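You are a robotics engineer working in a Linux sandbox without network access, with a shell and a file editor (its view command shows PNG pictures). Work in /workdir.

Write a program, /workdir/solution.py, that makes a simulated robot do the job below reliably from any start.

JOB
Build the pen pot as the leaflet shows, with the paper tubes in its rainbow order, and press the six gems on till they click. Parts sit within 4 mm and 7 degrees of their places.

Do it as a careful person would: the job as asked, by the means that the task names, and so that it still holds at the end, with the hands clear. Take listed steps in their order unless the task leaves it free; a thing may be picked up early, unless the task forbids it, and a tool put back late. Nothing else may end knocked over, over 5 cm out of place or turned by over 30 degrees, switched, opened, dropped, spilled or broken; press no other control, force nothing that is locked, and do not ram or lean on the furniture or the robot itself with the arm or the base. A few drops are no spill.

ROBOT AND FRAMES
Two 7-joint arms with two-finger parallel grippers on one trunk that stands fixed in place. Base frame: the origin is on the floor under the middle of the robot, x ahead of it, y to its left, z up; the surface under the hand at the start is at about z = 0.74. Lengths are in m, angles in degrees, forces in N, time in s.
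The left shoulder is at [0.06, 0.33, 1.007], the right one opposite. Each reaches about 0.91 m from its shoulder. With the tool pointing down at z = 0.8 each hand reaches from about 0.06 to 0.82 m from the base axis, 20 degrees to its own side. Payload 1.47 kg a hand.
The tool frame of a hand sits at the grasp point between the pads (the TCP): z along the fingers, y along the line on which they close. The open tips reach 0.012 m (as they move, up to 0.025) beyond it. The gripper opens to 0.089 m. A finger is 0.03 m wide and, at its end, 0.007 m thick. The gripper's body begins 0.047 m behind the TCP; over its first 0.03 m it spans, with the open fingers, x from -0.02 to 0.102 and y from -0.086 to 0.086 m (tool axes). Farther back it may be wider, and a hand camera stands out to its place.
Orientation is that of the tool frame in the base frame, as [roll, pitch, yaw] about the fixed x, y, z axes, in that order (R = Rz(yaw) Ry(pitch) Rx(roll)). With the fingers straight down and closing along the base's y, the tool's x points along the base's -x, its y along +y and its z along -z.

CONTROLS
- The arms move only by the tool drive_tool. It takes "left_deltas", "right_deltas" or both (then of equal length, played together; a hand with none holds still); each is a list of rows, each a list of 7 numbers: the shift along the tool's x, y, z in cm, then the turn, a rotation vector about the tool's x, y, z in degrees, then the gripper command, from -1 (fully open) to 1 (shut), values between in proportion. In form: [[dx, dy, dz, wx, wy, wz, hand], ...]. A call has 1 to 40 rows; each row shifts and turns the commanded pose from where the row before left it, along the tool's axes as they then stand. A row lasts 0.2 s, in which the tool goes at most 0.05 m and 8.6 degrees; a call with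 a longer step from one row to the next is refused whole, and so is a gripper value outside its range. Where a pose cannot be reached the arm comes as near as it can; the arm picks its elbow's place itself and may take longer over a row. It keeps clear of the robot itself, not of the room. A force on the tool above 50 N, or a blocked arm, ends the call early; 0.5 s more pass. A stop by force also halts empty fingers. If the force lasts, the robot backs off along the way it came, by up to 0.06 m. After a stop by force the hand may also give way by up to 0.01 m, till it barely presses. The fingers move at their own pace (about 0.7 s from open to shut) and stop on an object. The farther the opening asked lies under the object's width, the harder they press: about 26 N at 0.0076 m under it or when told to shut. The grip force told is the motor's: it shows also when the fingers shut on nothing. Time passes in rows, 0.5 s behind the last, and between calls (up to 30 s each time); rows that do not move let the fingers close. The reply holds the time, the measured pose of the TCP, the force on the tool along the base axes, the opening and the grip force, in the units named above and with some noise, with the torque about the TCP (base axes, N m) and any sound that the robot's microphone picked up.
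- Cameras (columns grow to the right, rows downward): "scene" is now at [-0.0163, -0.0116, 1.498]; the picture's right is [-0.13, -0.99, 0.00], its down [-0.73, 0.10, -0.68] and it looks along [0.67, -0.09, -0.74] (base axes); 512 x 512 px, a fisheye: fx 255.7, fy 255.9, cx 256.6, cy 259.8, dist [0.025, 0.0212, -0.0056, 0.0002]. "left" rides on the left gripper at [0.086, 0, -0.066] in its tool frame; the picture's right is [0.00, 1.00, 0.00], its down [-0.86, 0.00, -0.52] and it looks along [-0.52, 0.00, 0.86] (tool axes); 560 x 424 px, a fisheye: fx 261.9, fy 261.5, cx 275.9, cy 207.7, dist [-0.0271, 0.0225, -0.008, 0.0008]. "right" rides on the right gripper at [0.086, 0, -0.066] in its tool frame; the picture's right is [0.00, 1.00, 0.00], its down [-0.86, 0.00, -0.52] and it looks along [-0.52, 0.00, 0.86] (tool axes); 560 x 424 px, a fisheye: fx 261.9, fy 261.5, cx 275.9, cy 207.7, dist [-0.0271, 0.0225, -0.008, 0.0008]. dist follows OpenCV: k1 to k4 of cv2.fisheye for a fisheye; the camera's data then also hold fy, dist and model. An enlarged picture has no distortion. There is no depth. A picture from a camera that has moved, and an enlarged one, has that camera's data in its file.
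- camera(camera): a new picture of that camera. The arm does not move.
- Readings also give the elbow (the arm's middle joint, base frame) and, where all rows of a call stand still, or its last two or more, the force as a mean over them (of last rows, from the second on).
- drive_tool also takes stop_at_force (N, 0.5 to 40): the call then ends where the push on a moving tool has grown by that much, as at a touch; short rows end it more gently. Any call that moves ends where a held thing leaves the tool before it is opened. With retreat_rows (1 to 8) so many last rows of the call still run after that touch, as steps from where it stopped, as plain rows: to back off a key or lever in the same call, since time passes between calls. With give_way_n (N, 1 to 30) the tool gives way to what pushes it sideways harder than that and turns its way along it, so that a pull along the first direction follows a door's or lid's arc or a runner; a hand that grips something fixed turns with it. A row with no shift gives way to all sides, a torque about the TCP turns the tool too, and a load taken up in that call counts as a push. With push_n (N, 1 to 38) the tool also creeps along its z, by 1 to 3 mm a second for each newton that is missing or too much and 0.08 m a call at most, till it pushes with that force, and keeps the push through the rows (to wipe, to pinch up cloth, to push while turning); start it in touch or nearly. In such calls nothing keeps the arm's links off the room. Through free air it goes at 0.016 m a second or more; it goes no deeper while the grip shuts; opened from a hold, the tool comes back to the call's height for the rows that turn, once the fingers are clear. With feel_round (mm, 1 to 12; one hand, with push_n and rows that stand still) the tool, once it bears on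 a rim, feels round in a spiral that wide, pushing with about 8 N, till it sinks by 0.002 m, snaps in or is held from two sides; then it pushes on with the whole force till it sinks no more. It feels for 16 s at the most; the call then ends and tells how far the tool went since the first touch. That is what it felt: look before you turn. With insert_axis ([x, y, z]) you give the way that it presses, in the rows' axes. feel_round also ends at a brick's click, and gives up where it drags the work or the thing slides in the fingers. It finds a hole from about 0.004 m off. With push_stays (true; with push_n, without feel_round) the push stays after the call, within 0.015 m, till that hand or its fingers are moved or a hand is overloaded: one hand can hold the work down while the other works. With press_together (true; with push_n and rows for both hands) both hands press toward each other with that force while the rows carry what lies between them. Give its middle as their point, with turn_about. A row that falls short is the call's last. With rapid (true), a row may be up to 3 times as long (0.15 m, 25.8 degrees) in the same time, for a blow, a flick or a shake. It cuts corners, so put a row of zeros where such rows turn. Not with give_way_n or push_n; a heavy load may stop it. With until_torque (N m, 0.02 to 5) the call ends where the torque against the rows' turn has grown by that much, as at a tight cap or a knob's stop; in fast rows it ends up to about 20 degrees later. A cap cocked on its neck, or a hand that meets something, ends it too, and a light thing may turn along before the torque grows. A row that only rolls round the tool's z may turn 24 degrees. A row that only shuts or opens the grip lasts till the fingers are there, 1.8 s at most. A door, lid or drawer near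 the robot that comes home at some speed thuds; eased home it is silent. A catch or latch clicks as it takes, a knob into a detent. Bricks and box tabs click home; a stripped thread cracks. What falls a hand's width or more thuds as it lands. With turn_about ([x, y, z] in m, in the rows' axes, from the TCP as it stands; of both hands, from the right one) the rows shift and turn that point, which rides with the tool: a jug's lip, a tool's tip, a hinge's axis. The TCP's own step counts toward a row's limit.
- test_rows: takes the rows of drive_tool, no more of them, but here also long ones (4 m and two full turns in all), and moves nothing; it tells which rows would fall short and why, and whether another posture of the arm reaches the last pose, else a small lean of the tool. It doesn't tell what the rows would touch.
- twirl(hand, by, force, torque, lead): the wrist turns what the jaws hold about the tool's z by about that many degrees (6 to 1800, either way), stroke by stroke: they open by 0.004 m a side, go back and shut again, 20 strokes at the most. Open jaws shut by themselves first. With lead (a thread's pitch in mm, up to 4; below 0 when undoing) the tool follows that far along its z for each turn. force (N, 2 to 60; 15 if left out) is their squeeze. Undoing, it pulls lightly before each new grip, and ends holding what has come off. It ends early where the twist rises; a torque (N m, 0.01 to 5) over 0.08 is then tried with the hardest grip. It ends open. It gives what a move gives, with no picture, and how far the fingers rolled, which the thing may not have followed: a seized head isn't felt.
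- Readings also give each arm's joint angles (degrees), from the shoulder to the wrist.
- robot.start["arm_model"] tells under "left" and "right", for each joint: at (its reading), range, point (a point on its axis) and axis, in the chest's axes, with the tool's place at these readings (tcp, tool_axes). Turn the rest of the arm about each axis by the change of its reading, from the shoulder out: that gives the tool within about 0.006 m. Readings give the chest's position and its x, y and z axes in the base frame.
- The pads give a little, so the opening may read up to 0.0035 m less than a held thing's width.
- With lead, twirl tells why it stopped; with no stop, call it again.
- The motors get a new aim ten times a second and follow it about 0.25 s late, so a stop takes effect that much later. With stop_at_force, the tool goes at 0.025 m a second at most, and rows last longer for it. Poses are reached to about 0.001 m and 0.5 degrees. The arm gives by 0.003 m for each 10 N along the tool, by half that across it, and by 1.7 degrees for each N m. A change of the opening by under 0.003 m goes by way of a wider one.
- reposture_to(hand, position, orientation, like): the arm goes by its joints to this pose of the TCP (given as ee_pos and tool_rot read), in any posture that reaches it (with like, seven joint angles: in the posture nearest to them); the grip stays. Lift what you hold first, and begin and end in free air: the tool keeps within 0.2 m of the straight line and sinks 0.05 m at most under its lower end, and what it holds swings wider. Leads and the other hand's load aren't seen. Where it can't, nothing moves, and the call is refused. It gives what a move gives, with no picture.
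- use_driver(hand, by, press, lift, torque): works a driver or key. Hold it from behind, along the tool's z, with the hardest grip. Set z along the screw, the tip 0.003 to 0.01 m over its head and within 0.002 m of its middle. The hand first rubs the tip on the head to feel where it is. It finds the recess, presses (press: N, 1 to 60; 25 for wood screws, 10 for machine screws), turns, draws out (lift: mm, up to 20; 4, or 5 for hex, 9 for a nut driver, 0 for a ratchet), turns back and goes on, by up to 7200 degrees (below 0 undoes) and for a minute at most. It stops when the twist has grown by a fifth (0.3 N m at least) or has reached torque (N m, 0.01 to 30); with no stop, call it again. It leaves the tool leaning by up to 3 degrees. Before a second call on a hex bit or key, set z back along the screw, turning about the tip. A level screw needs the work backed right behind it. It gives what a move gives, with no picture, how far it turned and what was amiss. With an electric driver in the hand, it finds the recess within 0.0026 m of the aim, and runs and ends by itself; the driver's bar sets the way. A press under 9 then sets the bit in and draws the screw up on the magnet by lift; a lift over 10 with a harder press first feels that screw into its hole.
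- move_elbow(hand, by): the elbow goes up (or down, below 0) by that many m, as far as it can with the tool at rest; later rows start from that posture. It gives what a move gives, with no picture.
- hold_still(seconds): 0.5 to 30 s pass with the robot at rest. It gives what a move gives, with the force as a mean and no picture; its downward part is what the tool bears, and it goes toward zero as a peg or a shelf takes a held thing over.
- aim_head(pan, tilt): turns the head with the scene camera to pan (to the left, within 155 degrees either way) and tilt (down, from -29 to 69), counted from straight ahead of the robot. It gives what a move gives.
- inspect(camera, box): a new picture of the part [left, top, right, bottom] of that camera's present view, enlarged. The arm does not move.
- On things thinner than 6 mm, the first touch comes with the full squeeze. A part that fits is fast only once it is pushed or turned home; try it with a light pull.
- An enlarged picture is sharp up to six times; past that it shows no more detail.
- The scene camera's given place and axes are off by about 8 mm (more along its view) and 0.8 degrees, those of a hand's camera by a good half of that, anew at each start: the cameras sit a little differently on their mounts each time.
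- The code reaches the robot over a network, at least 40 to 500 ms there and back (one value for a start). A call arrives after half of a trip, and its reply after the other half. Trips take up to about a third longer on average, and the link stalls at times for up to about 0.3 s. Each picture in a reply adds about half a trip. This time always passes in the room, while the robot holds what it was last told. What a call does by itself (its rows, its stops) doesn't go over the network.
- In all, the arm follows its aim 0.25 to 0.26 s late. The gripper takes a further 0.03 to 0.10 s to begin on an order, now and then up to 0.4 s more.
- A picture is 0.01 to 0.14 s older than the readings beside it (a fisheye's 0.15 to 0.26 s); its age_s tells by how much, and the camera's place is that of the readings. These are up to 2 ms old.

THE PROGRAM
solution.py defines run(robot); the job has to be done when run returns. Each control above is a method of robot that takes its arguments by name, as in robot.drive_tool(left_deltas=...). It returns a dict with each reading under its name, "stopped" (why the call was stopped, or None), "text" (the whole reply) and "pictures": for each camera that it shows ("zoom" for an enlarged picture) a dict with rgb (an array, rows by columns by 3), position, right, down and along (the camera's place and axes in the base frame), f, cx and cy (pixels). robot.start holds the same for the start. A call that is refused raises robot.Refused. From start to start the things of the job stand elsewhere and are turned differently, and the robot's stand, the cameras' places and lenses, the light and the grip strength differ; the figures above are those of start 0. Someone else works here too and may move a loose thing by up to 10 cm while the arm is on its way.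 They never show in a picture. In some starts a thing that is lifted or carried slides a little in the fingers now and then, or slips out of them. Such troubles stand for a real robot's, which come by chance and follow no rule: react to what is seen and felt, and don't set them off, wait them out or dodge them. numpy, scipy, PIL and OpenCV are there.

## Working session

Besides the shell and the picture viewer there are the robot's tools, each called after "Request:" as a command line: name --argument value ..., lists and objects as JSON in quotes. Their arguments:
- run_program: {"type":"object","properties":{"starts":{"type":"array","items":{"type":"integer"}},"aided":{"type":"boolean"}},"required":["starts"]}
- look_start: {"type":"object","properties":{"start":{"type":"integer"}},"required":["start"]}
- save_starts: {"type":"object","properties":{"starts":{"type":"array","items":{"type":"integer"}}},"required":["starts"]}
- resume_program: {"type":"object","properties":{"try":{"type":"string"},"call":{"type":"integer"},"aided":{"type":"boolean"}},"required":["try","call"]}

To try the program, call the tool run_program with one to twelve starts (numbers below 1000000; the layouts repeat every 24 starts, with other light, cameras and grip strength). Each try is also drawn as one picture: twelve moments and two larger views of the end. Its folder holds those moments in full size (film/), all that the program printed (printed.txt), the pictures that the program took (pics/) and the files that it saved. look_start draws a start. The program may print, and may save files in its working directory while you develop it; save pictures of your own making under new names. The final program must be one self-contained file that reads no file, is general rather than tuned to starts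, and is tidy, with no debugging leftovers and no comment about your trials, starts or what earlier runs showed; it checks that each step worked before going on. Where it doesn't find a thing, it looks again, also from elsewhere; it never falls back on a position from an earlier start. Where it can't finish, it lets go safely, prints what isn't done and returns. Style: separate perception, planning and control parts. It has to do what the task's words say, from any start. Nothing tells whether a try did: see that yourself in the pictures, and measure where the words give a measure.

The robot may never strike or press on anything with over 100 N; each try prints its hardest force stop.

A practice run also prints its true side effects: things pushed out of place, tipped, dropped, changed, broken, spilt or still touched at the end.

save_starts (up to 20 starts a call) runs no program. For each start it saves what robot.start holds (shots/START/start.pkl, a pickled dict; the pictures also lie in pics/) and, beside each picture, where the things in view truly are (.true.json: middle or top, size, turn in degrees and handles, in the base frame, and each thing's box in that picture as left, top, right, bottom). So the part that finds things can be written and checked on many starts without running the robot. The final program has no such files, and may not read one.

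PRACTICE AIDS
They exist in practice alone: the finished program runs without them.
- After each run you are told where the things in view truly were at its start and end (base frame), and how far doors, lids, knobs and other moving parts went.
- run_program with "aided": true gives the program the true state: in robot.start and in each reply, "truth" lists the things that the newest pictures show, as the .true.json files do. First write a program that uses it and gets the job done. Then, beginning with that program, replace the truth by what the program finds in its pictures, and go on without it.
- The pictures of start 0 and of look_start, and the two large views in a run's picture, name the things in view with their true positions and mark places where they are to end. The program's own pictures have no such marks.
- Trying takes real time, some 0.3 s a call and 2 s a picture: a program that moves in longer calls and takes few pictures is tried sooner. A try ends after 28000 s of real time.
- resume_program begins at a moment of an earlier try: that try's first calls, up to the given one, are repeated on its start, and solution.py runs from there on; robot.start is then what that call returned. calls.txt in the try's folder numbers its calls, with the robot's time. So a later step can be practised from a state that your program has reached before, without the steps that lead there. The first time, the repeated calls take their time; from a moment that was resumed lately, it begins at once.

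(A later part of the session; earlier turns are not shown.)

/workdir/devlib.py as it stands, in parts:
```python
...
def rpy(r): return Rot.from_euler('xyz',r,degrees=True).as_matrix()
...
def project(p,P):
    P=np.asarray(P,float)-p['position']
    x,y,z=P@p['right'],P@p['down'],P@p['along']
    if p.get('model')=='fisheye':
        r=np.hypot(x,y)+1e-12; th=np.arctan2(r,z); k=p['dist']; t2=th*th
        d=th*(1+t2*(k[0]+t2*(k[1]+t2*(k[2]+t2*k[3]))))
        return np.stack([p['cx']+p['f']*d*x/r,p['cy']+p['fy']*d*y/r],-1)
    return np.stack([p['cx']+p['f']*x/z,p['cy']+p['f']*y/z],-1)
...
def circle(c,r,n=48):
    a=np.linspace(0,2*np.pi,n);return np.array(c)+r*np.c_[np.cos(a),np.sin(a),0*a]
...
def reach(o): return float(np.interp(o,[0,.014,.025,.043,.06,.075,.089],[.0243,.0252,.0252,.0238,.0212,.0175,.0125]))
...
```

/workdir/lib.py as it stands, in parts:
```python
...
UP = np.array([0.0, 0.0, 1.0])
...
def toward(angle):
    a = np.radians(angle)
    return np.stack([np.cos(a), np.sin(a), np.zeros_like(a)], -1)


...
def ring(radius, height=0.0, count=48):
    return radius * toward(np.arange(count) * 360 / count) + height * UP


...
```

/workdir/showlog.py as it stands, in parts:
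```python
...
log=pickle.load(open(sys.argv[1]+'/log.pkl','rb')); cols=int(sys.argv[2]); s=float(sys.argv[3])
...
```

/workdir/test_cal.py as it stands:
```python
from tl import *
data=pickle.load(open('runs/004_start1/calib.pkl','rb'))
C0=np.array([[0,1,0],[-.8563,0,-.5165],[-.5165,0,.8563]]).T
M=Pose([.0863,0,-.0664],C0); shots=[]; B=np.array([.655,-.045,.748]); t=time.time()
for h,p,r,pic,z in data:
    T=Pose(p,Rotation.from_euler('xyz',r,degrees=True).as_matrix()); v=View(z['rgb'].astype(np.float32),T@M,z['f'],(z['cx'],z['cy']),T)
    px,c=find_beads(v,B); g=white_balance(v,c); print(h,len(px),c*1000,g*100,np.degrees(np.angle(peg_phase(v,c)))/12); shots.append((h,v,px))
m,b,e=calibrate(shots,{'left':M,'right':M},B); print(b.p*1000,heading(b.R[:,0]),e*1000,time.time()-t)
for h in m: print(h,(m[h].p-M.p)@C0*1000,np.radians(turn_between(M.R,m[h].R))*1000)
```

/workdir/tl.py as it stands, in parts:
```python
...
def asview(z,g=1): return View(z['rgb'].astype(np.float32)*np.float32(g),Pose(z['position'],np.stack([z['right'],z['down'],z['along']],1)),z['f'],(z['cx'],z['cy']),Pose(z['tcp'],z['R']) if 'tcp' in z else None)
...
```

```bash
cd /workdir && cat t14.py; cat runs/017_start1/printed.txt | cut -c1-200; tail -14 runs/016_start1/printed.txt; cat t12.py; cat runs/015_start1/printed.txt | cut -c1-250 | head -30
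```

```text
def run(robot):
    np.set_printoptions(precision=2,suppress=True,linewidth=150)
    b=Bot(robot); h='right'
    for k,s in(('left',1),('right',-1)):
        r=repost(b,k,[0.26,s*0.45,1.1],ori(s*-15,20))
    R=ori(0,20); P=np.array([.62,-.055,.84]); B=np.array([.645,-.0547,.761])
    b.move(h,P+[0,0,.1],R); b.move(h,P,R); still(b)
    def sh(d,n=1,pad=0):
        Q=b.pose(h)[1]; b.take(robot.drive_tool(right_deltas=[[*map(float,Q.T@np.array(d)/10/n),0,0,0,-1]]*n+[[0,0,0,0,0,0,-1]]*pad))
    u,v=project(b.cam(h),B); box=[u-50,v-50,u+50,v+50]; g0=None
    for ax,s in [(0,0)]+[(1,1)]*7+[(1,-1)]*7+[(0,1)]*5+[(0,-1)]*5:
        d=np.zeros(3); d[ax]=.3*s; sh(d,1,3); z=b.box(h,box); p,Q=b.pose(h)
        g=z['rgb'].mean(2).astype(np.float32); zz=fix(z,p,b.last[h+'_tool_rot'],CAL1[h])
        if g0 is None: g0,p0,uv0,w0=g,p,project(zz,B),project(z,B)
        (du,dv),_=cv2.phaseCorrelate(g0.copy(),g.copy(),cv2.createHanningWindow(g.shape[::-1],cv2.CV_32F))
        k=(B-z['position'])@z['along']/z['f']*1000
        print(ax,s,'read',(p-p0)*1000,'seen',np.array([du,dv])*k,'by reading',(project(zz,B)-uv0)*k,'by pic pose',(project(z,B)-w0)*k,b.last[h+'_joint angles'])
0 0 read [0. 0. 0.] seen [ 0. -0.] by reading [0. 0.] by pic pose [0. 0.] [-2.8, 32.8, 34.5, 105.5, -47.0, 36.6, 60.3]
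1 1 read [0. 0. 0.] seen [0. 0.] by reading [0. 0.] by pic pose [-0.    0.02] [-2.8, 32.8, 34.5, 105.5, -47.0, 36.6, 60.3]
1 1 read [0. 0. 0.] seen [ 0.01 -0.  ] by reading [0. 0.] by pic pose [-0.    0.02] [-2.8, 32.8, 34.5, 105.5, -47.0, 36.6, 60.3]
1 1 read [0. 0. 0.] seen [ 0.02 -0.01] by reading [0. 0.] by pic pose [ 0. -0.] [-2.8, 32.8, 34.5, 105.5, -47.0, 36.6, 60.3]
1 1 read [-0.2  1.1  0.1] seen [ 1.06 -0.21] by reading [ 1.13 -0.22] by pic pose [1.33 0.1 ] [-2.7, 32.8, 34.5, 105.4, -47.0, 36.6, 60.4]
1 1 read [-0.2  1.1  0.1] seen [ 1.06 -0.22] by reading [ 1.13 -0.22] by pic pose [ 1.32 -0.  ] [-2.7, 32.8, 34.5, 105.4, -47.0, 36.6, 60.4]
1 1 read [-0.2  1.1  0.1] seen [ 1.06 -0.22] by reading [ 1.13 -0.22] by pic pose [ 1.32 -0.  ] [-2.7, 32.8, 34.5, 105.4, -47.0, 36.6, 60.4]
1 1 read [0.2 2.4 0.2] seen [2.49 0.62] by reading [2.47 0.17] by pic pose [2.18 0.62] [-2.5, 33.0, 34.5, 105.1, -47.0, 36.8, 60.4]
1 -1 read [-0.6  2.2  0.1] seen [ 2.11 -0.42] by reading [ 2.27 -0.62] by pic pose [ 1.81 -0.15] [-2.5, 32.9, 34.5, 105.3, -47.0, 36.7, 60.5]
1 -1 read [-0.5  1.1  0.2] seen [ 0.95 -0.2 ] by reading [ 1.13 -0.54] by pic pose [ 0.87 -0.06] [-2.6, 32.8, 34.5, 105.4, -46.9, 36.6, 60.4]
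1 -1 read [-0.5  1.1  0.2] seen [ 0.97 -0.2 ] by reading [ 1.13 -0.54] by pic pose [ 0.86 -0.04] [-2.6, 32.8, 34.5, 105.4, -46.9, 36.6, 60.4]
1 -1 read [-0.3  0.   0.1] seen [-0.13 -0.01] by reading [ 0.   -0.32] by pic pose [0.1  0.14] [-2.8, 32.7, 34.5, 105.5, -46.9, 36.5, 60.3]
1 -1 read [-0.3  0.1  0.1] seen [-0.11  0.02] by reading [ 0.1  -0.32] by pic pose [0.12 0.23] [-2.8, 32.8, 34.5, 105.5, -46.9, 36.5, 60.3]
1 -1 read [-0.3  0.   0.1] seen [-0.12  0.02] by reading [ 0.   -0.32] by pic pose [0.12 0.23] [-2.8, 32.8, 34.5, 105.5, -46.9, 36.5, 60.3]
1 -1 read [-0.1 -1.   0.2] seen [-1.21  0.22] by reading [-1.03 -0.14] by pic pose [-0.82  0.33] [-2.9, 32.7, 34.5, 105.6, -46.9, 36.5, 60.2]
0 1 read [-0.1 -1.   0.2] seen [-1.21  0.24] by reading [-1.03 -0.14] by pic pose [-0.82  0.33] [-2.9, 32.7, 34.5, 105.6, -46.9, 36.5, 60.2]
0 1 read [-0.1 -0.9  0.2] seen [-1.2   0.23] by reading [-0.93 -0.14] by pic pose [-0.82  0.31] [-2.9, 32.7, 34.5, 105.6, -46.9, 36.5, 60.2]
0 1 read [ 0.8 -0.8 -0.1] seen [-1.02  1.37] by reading [-0.83  0.83] by pic pose [-0.81  1.1 ] [-2.8, 32.9, 34.4, 105.3, -46.9, 36.6, 60.1]
0 1 read [ 0.9 -0.8  0. ] seen [-1.03  1.39] by reading [-0.83  0.91] by pic pose [-0.81  1.1 ] [-2.8, 32.9, 34.4, 105.3, -46.9, 36.6, 60.1]
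0 1 read [ 0.9 -0.8  0. ] seen [-1.03  1.38] by reading [-0.83  0.91] by pic pose [-0.81  1.1 ] [-2.8, 32.9, 34.4, 105.3, -46.9, 36.6, 60.1]
0 -1 read [ 0.9 -0.8  0. ] seen [-1.02  1.4 ] by reading [-0.83  0.91] by pic pose [-0.81  1.1 ] [-2.8, 32.9, 34.4, 105.3, -46.9, 36.6, 60.1]
0 -1 read [ 0.9 -0.8  0. ] seen [-1.04  1.38] by reading [-0.83  0.91] by pic pose [-0.81  1.1 ] [-2.8, 32.9, 34.4, 105.3, -46.9, 36.6, 60.1]
0 -1 read [ 0.4 -0.4  0.1] seen [-0.74  0.65] by reading [-0.41  0.39] by pic pose [-0.41  0.63] [-2.8, 32.8, 34.4, 105.4, -46.9, 36.5, 60.2]
0 -1 read [ 0.4 -0.4  0.1] seen [-0.66  0.58] by reading [-0.41  0.39] by pic pose [-0.41  0.64] [-2.8, 32.8, 34.4, 105.4, -46.9, 36.5, 60.2]
0 -1 read [ 0.4 -0.4  0.1] seen [-0.64  0.57] by reading [-0.41  0.39] by pic pose [-0.41  0.64] [-2.8, 32.8, 34.4, 105.4, -46.9, 36.5, 60.2]
ax2 -1 [-0.5 -0.2 -0.2] [ 1.5  1.6 -0.7]
ax2 -1 [-0.5 -0.2 -0.2] [ 1.5  1.6 -0.7]
1 [-0.5  0.7] [ 1.  -0.5] [ 0.3 -0.7] [-0.1  0.3] [ 0.2 -0.7] -0.4
1 [0.3 0.6] [-0.7  0.5] [-0.5 -0.2] [-0.5 -0.1] [-0.3  0.1] -0.2
1 [0.1 0.1] [ 0.3 -0.8] [0.  0.6] [ 0.4 -0.3] [-0.3 -0.4] 0.2
1 [-0.4  0.5] [0.2 0.4] [ 0.3 -0.8] [0.1 0.3] [0.4 0.5] -0.3
1 [-0.1 -0.8] [-0.4 -0. ] [-0.1  0.2] [-0.4  0.2] [ 0.8 -0.7] -0.4
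1 [-0.8  0.5] [ 0.2 -0.2] [0.7 0. ] [-0.4  0. ] [-0.4  0.1] -0.2
0.6 [ 0.4 -0.5] [ 0.3 -0.2] [ 0.4 -0.1] [-0.3  0.9] [-0.4 -0. ] 0.3
0.6 [ 0.8 -0.1] [ 0.5 -0.2] [-0.6  0.1] [-0.5 -0. ] [0.3 0.3] 0.4
0.6 [-0.2 -0.2] [ 0.6 -0.4] [0.1 0. ] [-0.1  0.1] [-0.1  0.2] -0.8
0.6 [0.  0.2] [-0.1 -0.4] [ 0.2 -0.5] [-0.2  0.5] [ 0.1 -0.5] 0.6
0.6 [-0.3 -0.4] [ 0.  -0.2] [-0.3  0.9] [ 0.1 -0.1] [0.3 0. ] 0.3
0.6 [-0.4 -0. ] [-0.1  0.2] [0.5 0.4] [ 0.1 -0.8] [ 0.1 -0.3] -1.1
def run(robot):
    robot.start.setdefault('pictures',{})
    b=Bot(robot); h='right'; b.grip[h]=1
    p0,R=b.pose(h)
    r=b.move(h,d=[0,0,-0.0035],step=0.001,stop_at_force=3); brief(b,h,'touch')
    r=b.take(robot.drive_tool(right_deltas=[[0,0,0,0,0,0,1]]*3,push_n=10,feel_round=4)); brief(b,h,'felt'); heard(r); print((b.pose(h)[0]-p0)*1000)
    still(b); brief(b,h,'still')
    S=p0-[0,0,.03]
    shot(b,h,S,50,'in')
    r=b.move(h,g=hand(0.024)); heard(r)
    b.move(h,d=[0,0,0.025]); still(b); shot(b,h,S,80,'after')
    pickle.dump(b.log,open('log.pkl','wb'))
touch right 378.2 [0.6159, -0.0695, 0.8969] [-179.9, 0.1, 75.0] q [24.3, 31.5, 1.0, 85.4, -0.6, 63.3, -49.5] F [0.0, 0.4, 1.0] o 0.0139 24.9 
felt right 395.6 [0.6149, -0.0653, 0.8915] [179.5, 0.2, 75.0] q [24.4, 31.7, 1.6, 86.1, -1.5, 62.0, -48.5] F [0.4, -0.1, 8.3] o 0.0139 25.2 
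   >> ['the right tool went since the first touch: [-0.0024, 0.0037, -0.0035]']
[-0.6  4.2 -8.2]
still right 396.7 [0.6146, -0.0652, 0.8915] [179.5, 0.2, 75.0] q [24.4, 31.7, 1.6, 86.1, -1.5, 62.0, -48.5] F [0.0, 0.2, 8.4] o 0.0139 24.7 
```

```bash
cd /workdir && ls runs/013_start1/pics runs/014_start1/pics runs/013_start1/film; cat showlog.py; python - <<'E'
import pickle,cv2,numpy as np
ims=[]
for n,idx in (('014_start1',(0,1,2,3,4,5,6,7)),('013_start1',(3,4,5,7)),('012_start1',(0,1,2,4))):
    L=pickle.load(open(f'runs/{n}/log.pkl','rb'))
    print(n,[l[0] for l in L])
    for i in idx:
        im=cv2.resize(L[i][1]['rgb'][:,:,::-1],(380,380),interpolation=cv2.INTER_AREA); cv2.putText(im,f'{n[:3]} {i} {L[i][0]}',(3,14),0,.5,(0,255,255),1); ims.append(im)
cv2.imwrite('v/b.png',np.vstack([np.hstack(ims[i:i+4]) for i in range(0,16,4)]))
E
```

```text
runs/013_start1/film:
00_216s.png
01_229s.png
02_229s.png
03_242s.png
04_242s.png
05_254s.png
06_254s.png
07_268s.png
08_268s.png
09_283s.png
10_283s.png
11_286s.png

runs/013_start1/pics:
207_zoom.json
207_zoom.png
212_left.json
212_left.png
213_zoom.json
213_zoom.png
215_left.json
215_left.png
216_zoom.json
216_zoom.png
218_left.json
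218_left.png
219_zoom.json
219_zoom.png
222_left.json
222_left.png
223_zoom.json
223_zoom.png
229_left.json
229_left.png
230_zoom.json
230_zoom.png
236_left.json
236_left.png
237_zoom.json
237_zoom.png
240_left.json
240_left.png
241_zoom.json
241_zoom.png
246_left.json
246_left.png
247_zoom.json
247_zoom.png
250_left.json
250_left.png
251_zoom.json
251_zoom.png

runs/014_start1/pics:
252_zoom.json
252_zoom.png
258_right.json
258_right.png
259_zoom.json
259_zoom.png
266_right.json
266_right.png
267_zoom.json
267_zoom.png
281_right.json
281_right.png
282_zoom.json
282_zoom.png
287_right.json
287_right.png
288_zoom.json
288_zoom.png
293_right.json
293_right.png
294_zoom.json
294_zoom.png
301_right.json
301_right.png
302_zoom.json
302_zoom.png
316_right.json
316_right.png
317_zoom.json
317_zoom.png
322_right.json
322_right.png
323_zoom.json
323_zoom.png
328_right.json
328_right.png
329_zoom.json
329_zoom.png
336_right.json
336_right.png
337_zoom.json
337_zoom.png
351_right.json
351_right.png
352_zoom.json
352_zoom.png
357_right.json
357_right.png
358_zoom.json
358_zoom.png
import sys,pickle,cv2,numpy as np,os
log=pickle.load(open(sys.argv[1]+'/log.pkl','rb')); cols=int(sys.argv[2]); s=float(sys.argv[3])
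sel=[int(a) for a in sys.argv[4:]] or range(len(log))
ims=[]
for k in sel:
    tag,z,r=log[k]
    im=np.zeros((560,560,3),np.uint8); a=z['rgb'][:,:,::-1]; im[:a.shape[0],:a.shape[1]]=a
    cv2.putText(im,f'{k} {tag}',(3,22),0,0.8,(0,255,255),2); ims.append(im)
while len(ims)%cols: ims.append(ims[0]*0)
M=np.vstack([np.hstack(ims[i:i+cols]) for i in range(0,len(ims),cols)])
cv2.imwrite('v/b.png',cv2.resize(M,None,fx=s,fy=s,interpolation=cv2.INTER_AREA))
014_start1 ['pre', 'over', 'in', 'after', 'pre', 'over', 'in', 'after', 'pre', 'over', 'in', 'after']
013_start1 ['pre', 'at', 'shut', 'held', 'over', 'in', 'let go', 'after', 'after']
012_start1 ['held', 'over', 'in', 'let go', 'after', 'after']
```

View /workdir/v/b.png

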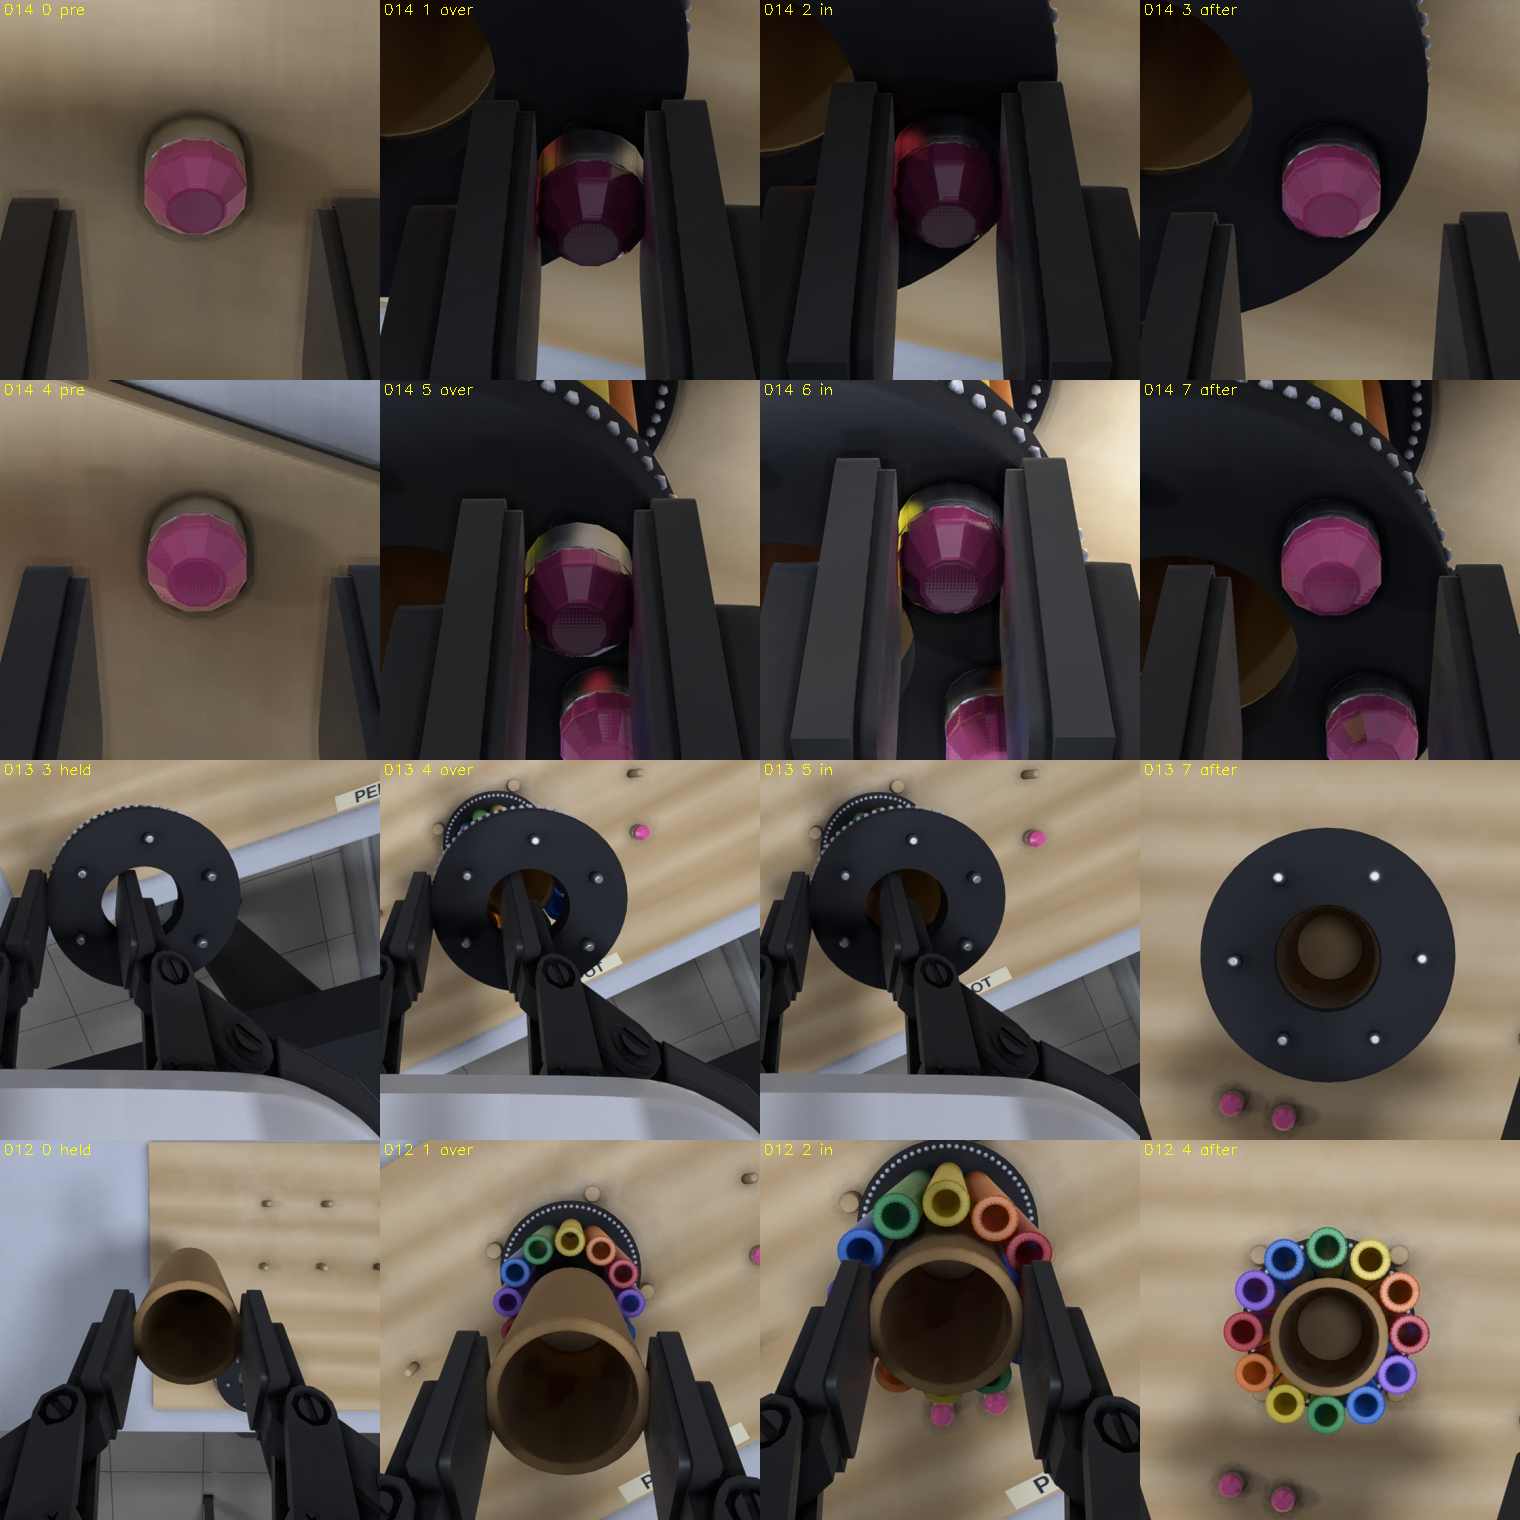

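```bash
cd /workdir && cat t3.py; cat t2.py | head -30; python test_cal.py; grep -c . runs/004_start1/printed.txt; grep -h "STOP\|stopped" runs/*/printed.txt | cut -c1-220 | sort | uniq -c | sort -rn | head; python - <<'E'
import pickle
L=pickle.load(open('/workdir/runs/008_start0/log.pkl','rb'))
for l in L: print(l[0],l[1]['rgb'].shape,l[1]['f'],l[1].keys())
E
```

```text
def run(robot):
    b=Bot(robot)
    for h,s in(('left',1),('right',-1)):
        r=repost(b,h,[0.33,s*0.42,1.1],ori(0,0))
    h='right'
    exact(b,h,[0.52,-0.15,0.80],ori(0,0),show=True)
    for o in (0.089,0.06,0.043,0.025,0.014,0.0):
        b.move(h,[0.52,-0.15,0.785],ori(0,0),hand(o)); b.take(robot.hold_still(seconds=1)); brief(b,h,'open %g'%o)
        b.cam(h)
        r=b.move(h,[0.52,-0.15,0.755],step=0.002,stop_at_force=3); brief(b,h,'touch')
        b.take(robot.hold_still(seconds=1)); brief(b,h,'  after')
        b.move(h,[0.52,-0.15,0.785],ori(0,0))
    print(r['text'])
    b.move(h,[0.52,-0.15,0.98],g=-1)
    exact(b,'left',[0.5,0.1,1.0],ori(0,0),hand(0.014))
    # right camera looks at the left gripper
    exact(b,h,[0.5,-0.12,1.1],ori(90,110),show=True); brief(b,h); brief(b,'left')
    for yaw,o in((0,0.014),(-90,0.014),(-90,0.089)):
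        exact(b,'left',[0.5,0.1,1.0],ori(yaw,0),hand(o)); b.take(robot.hold_still(seconds=1))
        shot(b,h,[0.5,0.1,1.08],130,'grip'); shot(b,h,[0.5,0.1,1.0],50,'tips')
    pickle.dump(b.log,open('log.pkl','wb'))
def run(robot):
    b=Bot(robot); data=[]
    for h,s in(('left',1),('right',-1)):
        r=repost(b,h,[0.33,s*0.42,1.1],ori(0,0)); brief(b,h,'park')
    print(r['text'])
    b.take(robot.aim_head(pan=-5,tilt=50))
    b.cam('scene'); b.box('scene',[160,160,350,350])
    B=np.array([0.64,-0.055,0.76])
    for h,s in(('right',-1),('left',1)):
        beta=math.degrees(math.atan2(B[1]-SH[h][1],B[0]-SH[h][0]))
        for dpsi,t,dist in((0,25,.10),(0,25,.16),(0,45,.13),(60,20,.12),(120,-5,.12),(-60,20,.12),(-120,-5,.12)):
            R=ori(beta+dpsi,t)
            cam=R@np.array([0.086,0,-0.066]); al=R@np.array([-0.52,0,0.856])
            p=B-al*(dist+0.1)-cam
            for lean in range(0,40,5):
                Rl=Rz(beta)@Ry(-lean)@Rz(-beta)
                R2=Rl@R; p2=B+Rl@(p-B)
                q,d=natural(h,p2,R2)
                if d<0.625: break
            if p2[2]<0.88: p2[2]=0.88
            print('target',p2.round(4),Rot.from_matrix(R2).as_euler('xyz',degrees=True).round(1),q.round(1),round(d,3))
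            b.move(h,p2,R2); brief(b,h,'moved')
            b.take(robot.hold_still(seconds=0.5)); brief(b,h,'still')
            z=b.zoom(h,B,75)
            data.append((h,b.last[h+'_ee_pos'],b.last[h+'_tool_rot'],b.pics[h],z))
        b.move(h,[0.33,s*0.42,1.1],ori(0,0)); brief(b,h,'park')
    pickle.dump(data,open('calib.pkl','wb'))
right 72 [646. -54. 748.] [119.9 113.   97. ] 0.23283732934151802
right 72 [646. -54. 748.] [107.5 100.   84.4] 0.20492668417740179
right 72 [646. -54. 748.] [107.   99.3  83.5] 0.2104063519096483
right 72 [644.5 -52.5 748. ] [110.3 103.1  89.2] -0.016554420352064052
right 60 [643.  -52.5 748. ] [103.5  96.9  83.2] 0.5280793381828733
right 72 [646. -57. 748.] [102.1  95.2  80.9] 0.07497565082617748
right 60 [644.5 -57.  748. ] [110.4 102.1  87.2] 0.679903413314585
left 72 [647.5 -54.  748. ] [97.3 91.  77.8] -0.08328615930395138
left 72 [647.5 -55.5 748. ] [102.8  96.6  82. ] -0.12931773027333185
left 72 [646.  -55.5 748. ] [100.7  93.8  79.4] -0.14605533503584242
left 72 [646.  -52.5 748. ] [106.   98.8  85.7] -0.2642968630228195
left 58 [644.5 -52.5 748. ] [104.8  98.   85.1] -0.01657242432519161
left 72 [646. -57. 748.] [101.7  96.5  82.3] -0.1417783319103312
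left 59 [643. -57. 748.] [107.1 100.4  86.8] 0.542212816121303
[644.9 -54.7 748. ] 0.07366472802948697 0.10401495604060729 1.4342892169952393
left [1.3 1.  4.4] [-3.  -1.  -4.3]
right [-0.9  1.3  4.4] [-3.6  4.7  2.3]
66
      4 STOP stopped in row 9 (right hand): the force on the tool changed by as much as was asked; the commanded pose now lies on the row's line, as far along as the tool got
      3 STOP stopped in row 8 (right hand): the force on the tool changed by as much as was asked; the commanded pose now lies on the row's line, as far along as the tool got
      3 STOP stopped in row 6 (right hand): the force on the tool changed by as much as was asked; the commanded pose now lies on the row's line, as far along as the tool got
      3 STOP stopped in row 5 (right hand): the force on the tool changed by as much as was asked; the commanded pose now lies on the row's line, as far along as the tool got
      3    >> ["stopped in row 5 (right hand): the force on the tool changed by as much as was asked; the commanded pose now lies on the row's line, as far along as the tool got"]
      2 STOP stopped in row 10 (right hand): the force on the tool changed by as much as was asked; the commanded pose now lies on the row's line, as far along as the tool got
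      2    >> ["stopped in row 8 (right hand): the force on the tool changed by as much as was asked; the commanded pose now lies on the row's line, as far along as the tool got"]
      2    >> ["stopped in row 6 (right hand): the force on the tool changed by as much as was asked; the commanded pose now lies on the row's line, as far along as the tool got"]
      2    >> ["stopped in row 10 (right hand): the force on the tool changed by as much as was asked; the commanded pose now lies on the row's line, as far along as the tool got"]
      1 touch right 61.9 [0.5203, -0.1497, 0.7723] [-180.0, 0.0, -0.1] q [1.3, 24.0, 20.2, 122.7, -14.1, 35.4, 31.5] F [0.3, -0.2, 1.2] o 0.0001 19.0 stopped in row 9 (right hand): the force on the tool changed by as much as was
raw (512, 512, 3) 255.7 dict_keys(['position', 'right', 'down', 'along', 'f', 'cx', 'cy', 'fy', 'dist', 'model', 'age_s', 'rgb'])
tile (512, 512, 3) 733.6 dict_keys(['position', 'right', 'down', 'along', 'f', 'cx', 'cy', 'age_s', 'rgb'])
tile (512, 512, 3) 795.8 dict_keys(['position', 'right', 'down', 'along', 'f', 'cx', 'cy', 'age_s', 'rgb'])
tile (512, 512, 3) 740.9 dict_keys(['position', 'right', 'down', 'along', 'f', 'cx', 'cy', 'age_s', 'rgb'])
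left (424, 560, 3) 261.9 dict_keys(['position', 'right', 'down', 'along', 'f', 'cx', 'cy', 'fy', 'dist', 'model', 'age_s', 'rgb'])
right (424, 560, 3) 261.9 dict_keys(['position', 'right', 'down', 'along', 'f', 'cx', 'cy', 'fy', 'dist', 'model', 'age_s', 'rgb'])
```

```bash
cd /workdir && cat > q.py <<'E'
from devlib import *
L=pickle.load(open('runs/005_start1/log.pkl','rb'))
def boxes(o):
    r=reach(o); g=o/2; B=[]
    for s in(-1,1):
        B+=[(-.016,.016,s*g,s*(g+.007),r-.013,r),(-.016,.016,s*g,s*(g+.014),r-.040,r-.013),(-.016,.016,s*g,s*(g+.028),r-.055,r-.040)]
    B+=[(-.02,.02,-g-.042,g+.042,-.077,r-.055),(-.056,.04,-.053,.053,-.115,-.075),(.02,.108,-.018,.018,-.095,-.047),(-.045,.045,-.045,.045,-.29,-.115)]
    return B
ims=[]
for tag,z,r in L:
    if tag!='grip': continue
    im=(255*(z['rgb'][:,:,::-1]/255)**.6).astype(np.uint8).copy(); R=rpy(r['left_tool_rot']); p=np.array(r['left_ee_pos'])
    for b in boxes(r['left_opening']):
        P=np.array([[x,y,w] for x in b[:2] for y in b[2:4] for w in b[4:]])@R.T+p
        cv2.polylines(im,[cv2.convexHull(project(z,P).astype(np.int32))],True,(0,255,0))
    ims.append(im)
cv2.imwrite('v/b.png',np.hstack(ims))
E
python q.py
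```

```text
(no output)
```

View /workdir/v/b.png

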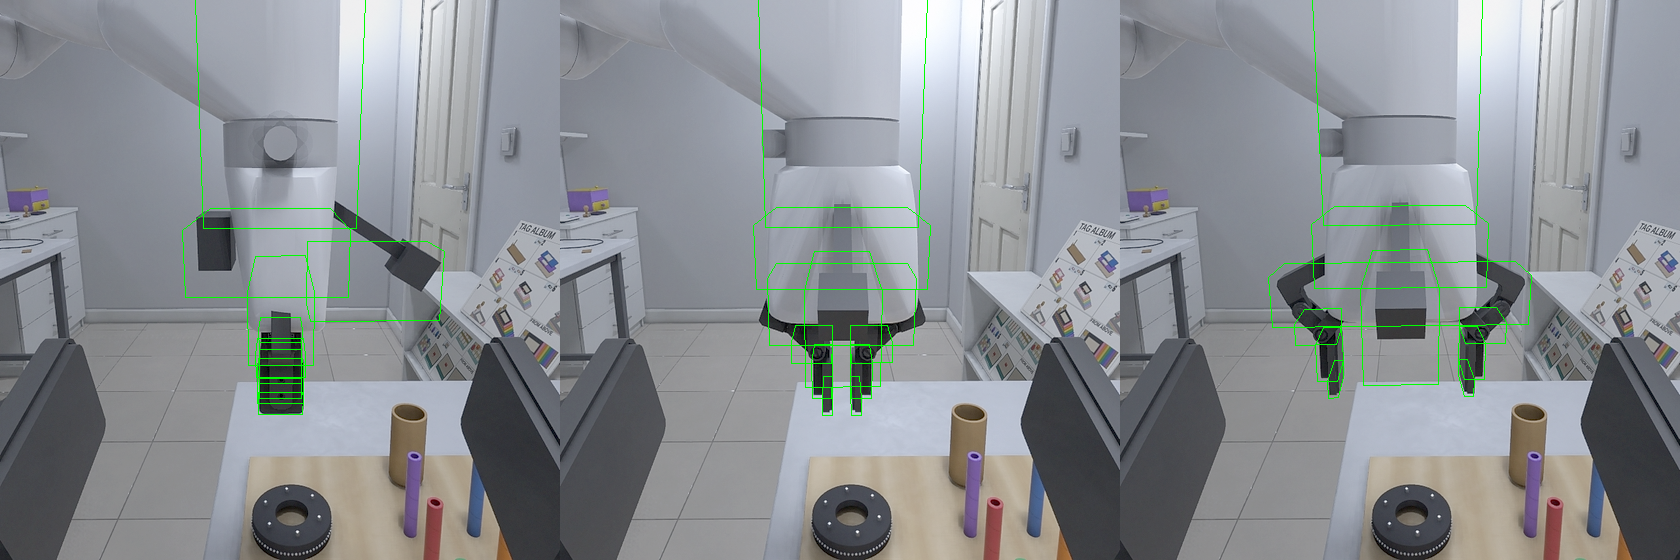

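```bash
cd /workdir && cat > q.py <<'E'
from tl import *
L=pickle.load(open('runs/013_start1/log.pkl','rb')); L2=pickle.load(open('runs/012_start1/log.pkl','rb'))
B=np.array([.645,-.0547,.748]); ims=[]
for z in (L[4][1],L2[0][1],L2[1][1]):
    v=asview(z); im=cv2.resize(z['rgb'][:,:,::-1],None,fx=1.2,fy=1.2); 
    def c(p,r):
        cv2.polylines(im,[np.round((v.project(p+ring(r))+.5)*1.2*16-8).astype(np.int32)],True,(0,255,0),1,cv2.LINE_AA,4)
    for x in(-.005,.065):
        for y in(.14,.205,.27,-.14,-.205,-.27):
            for h in(0,.02): c(B+[x,y,h],.003)
    for a in(45,135,225,315):
        for h in(0,.008): c(B+.056*toward(a)+h*UP,.005)
    M=B+np.array([[-.175,-.4,0],[.125,-.4,0],[.125,.4,0],[-.175,.4,0]])
    for a,b in zip(M,np.roll(M,1,0)):
        for q in v.project(np.linspace(a,b,80)): cv2.circle(im,tuple((q*1.2).astype(int).clip(-9999,9999)),1,(0,0,255),-1)
    ims.append(im)
cv2.imwrite('v/b.png',np.hstack(ims))
E
python q.py
```

```text
(no output)
```

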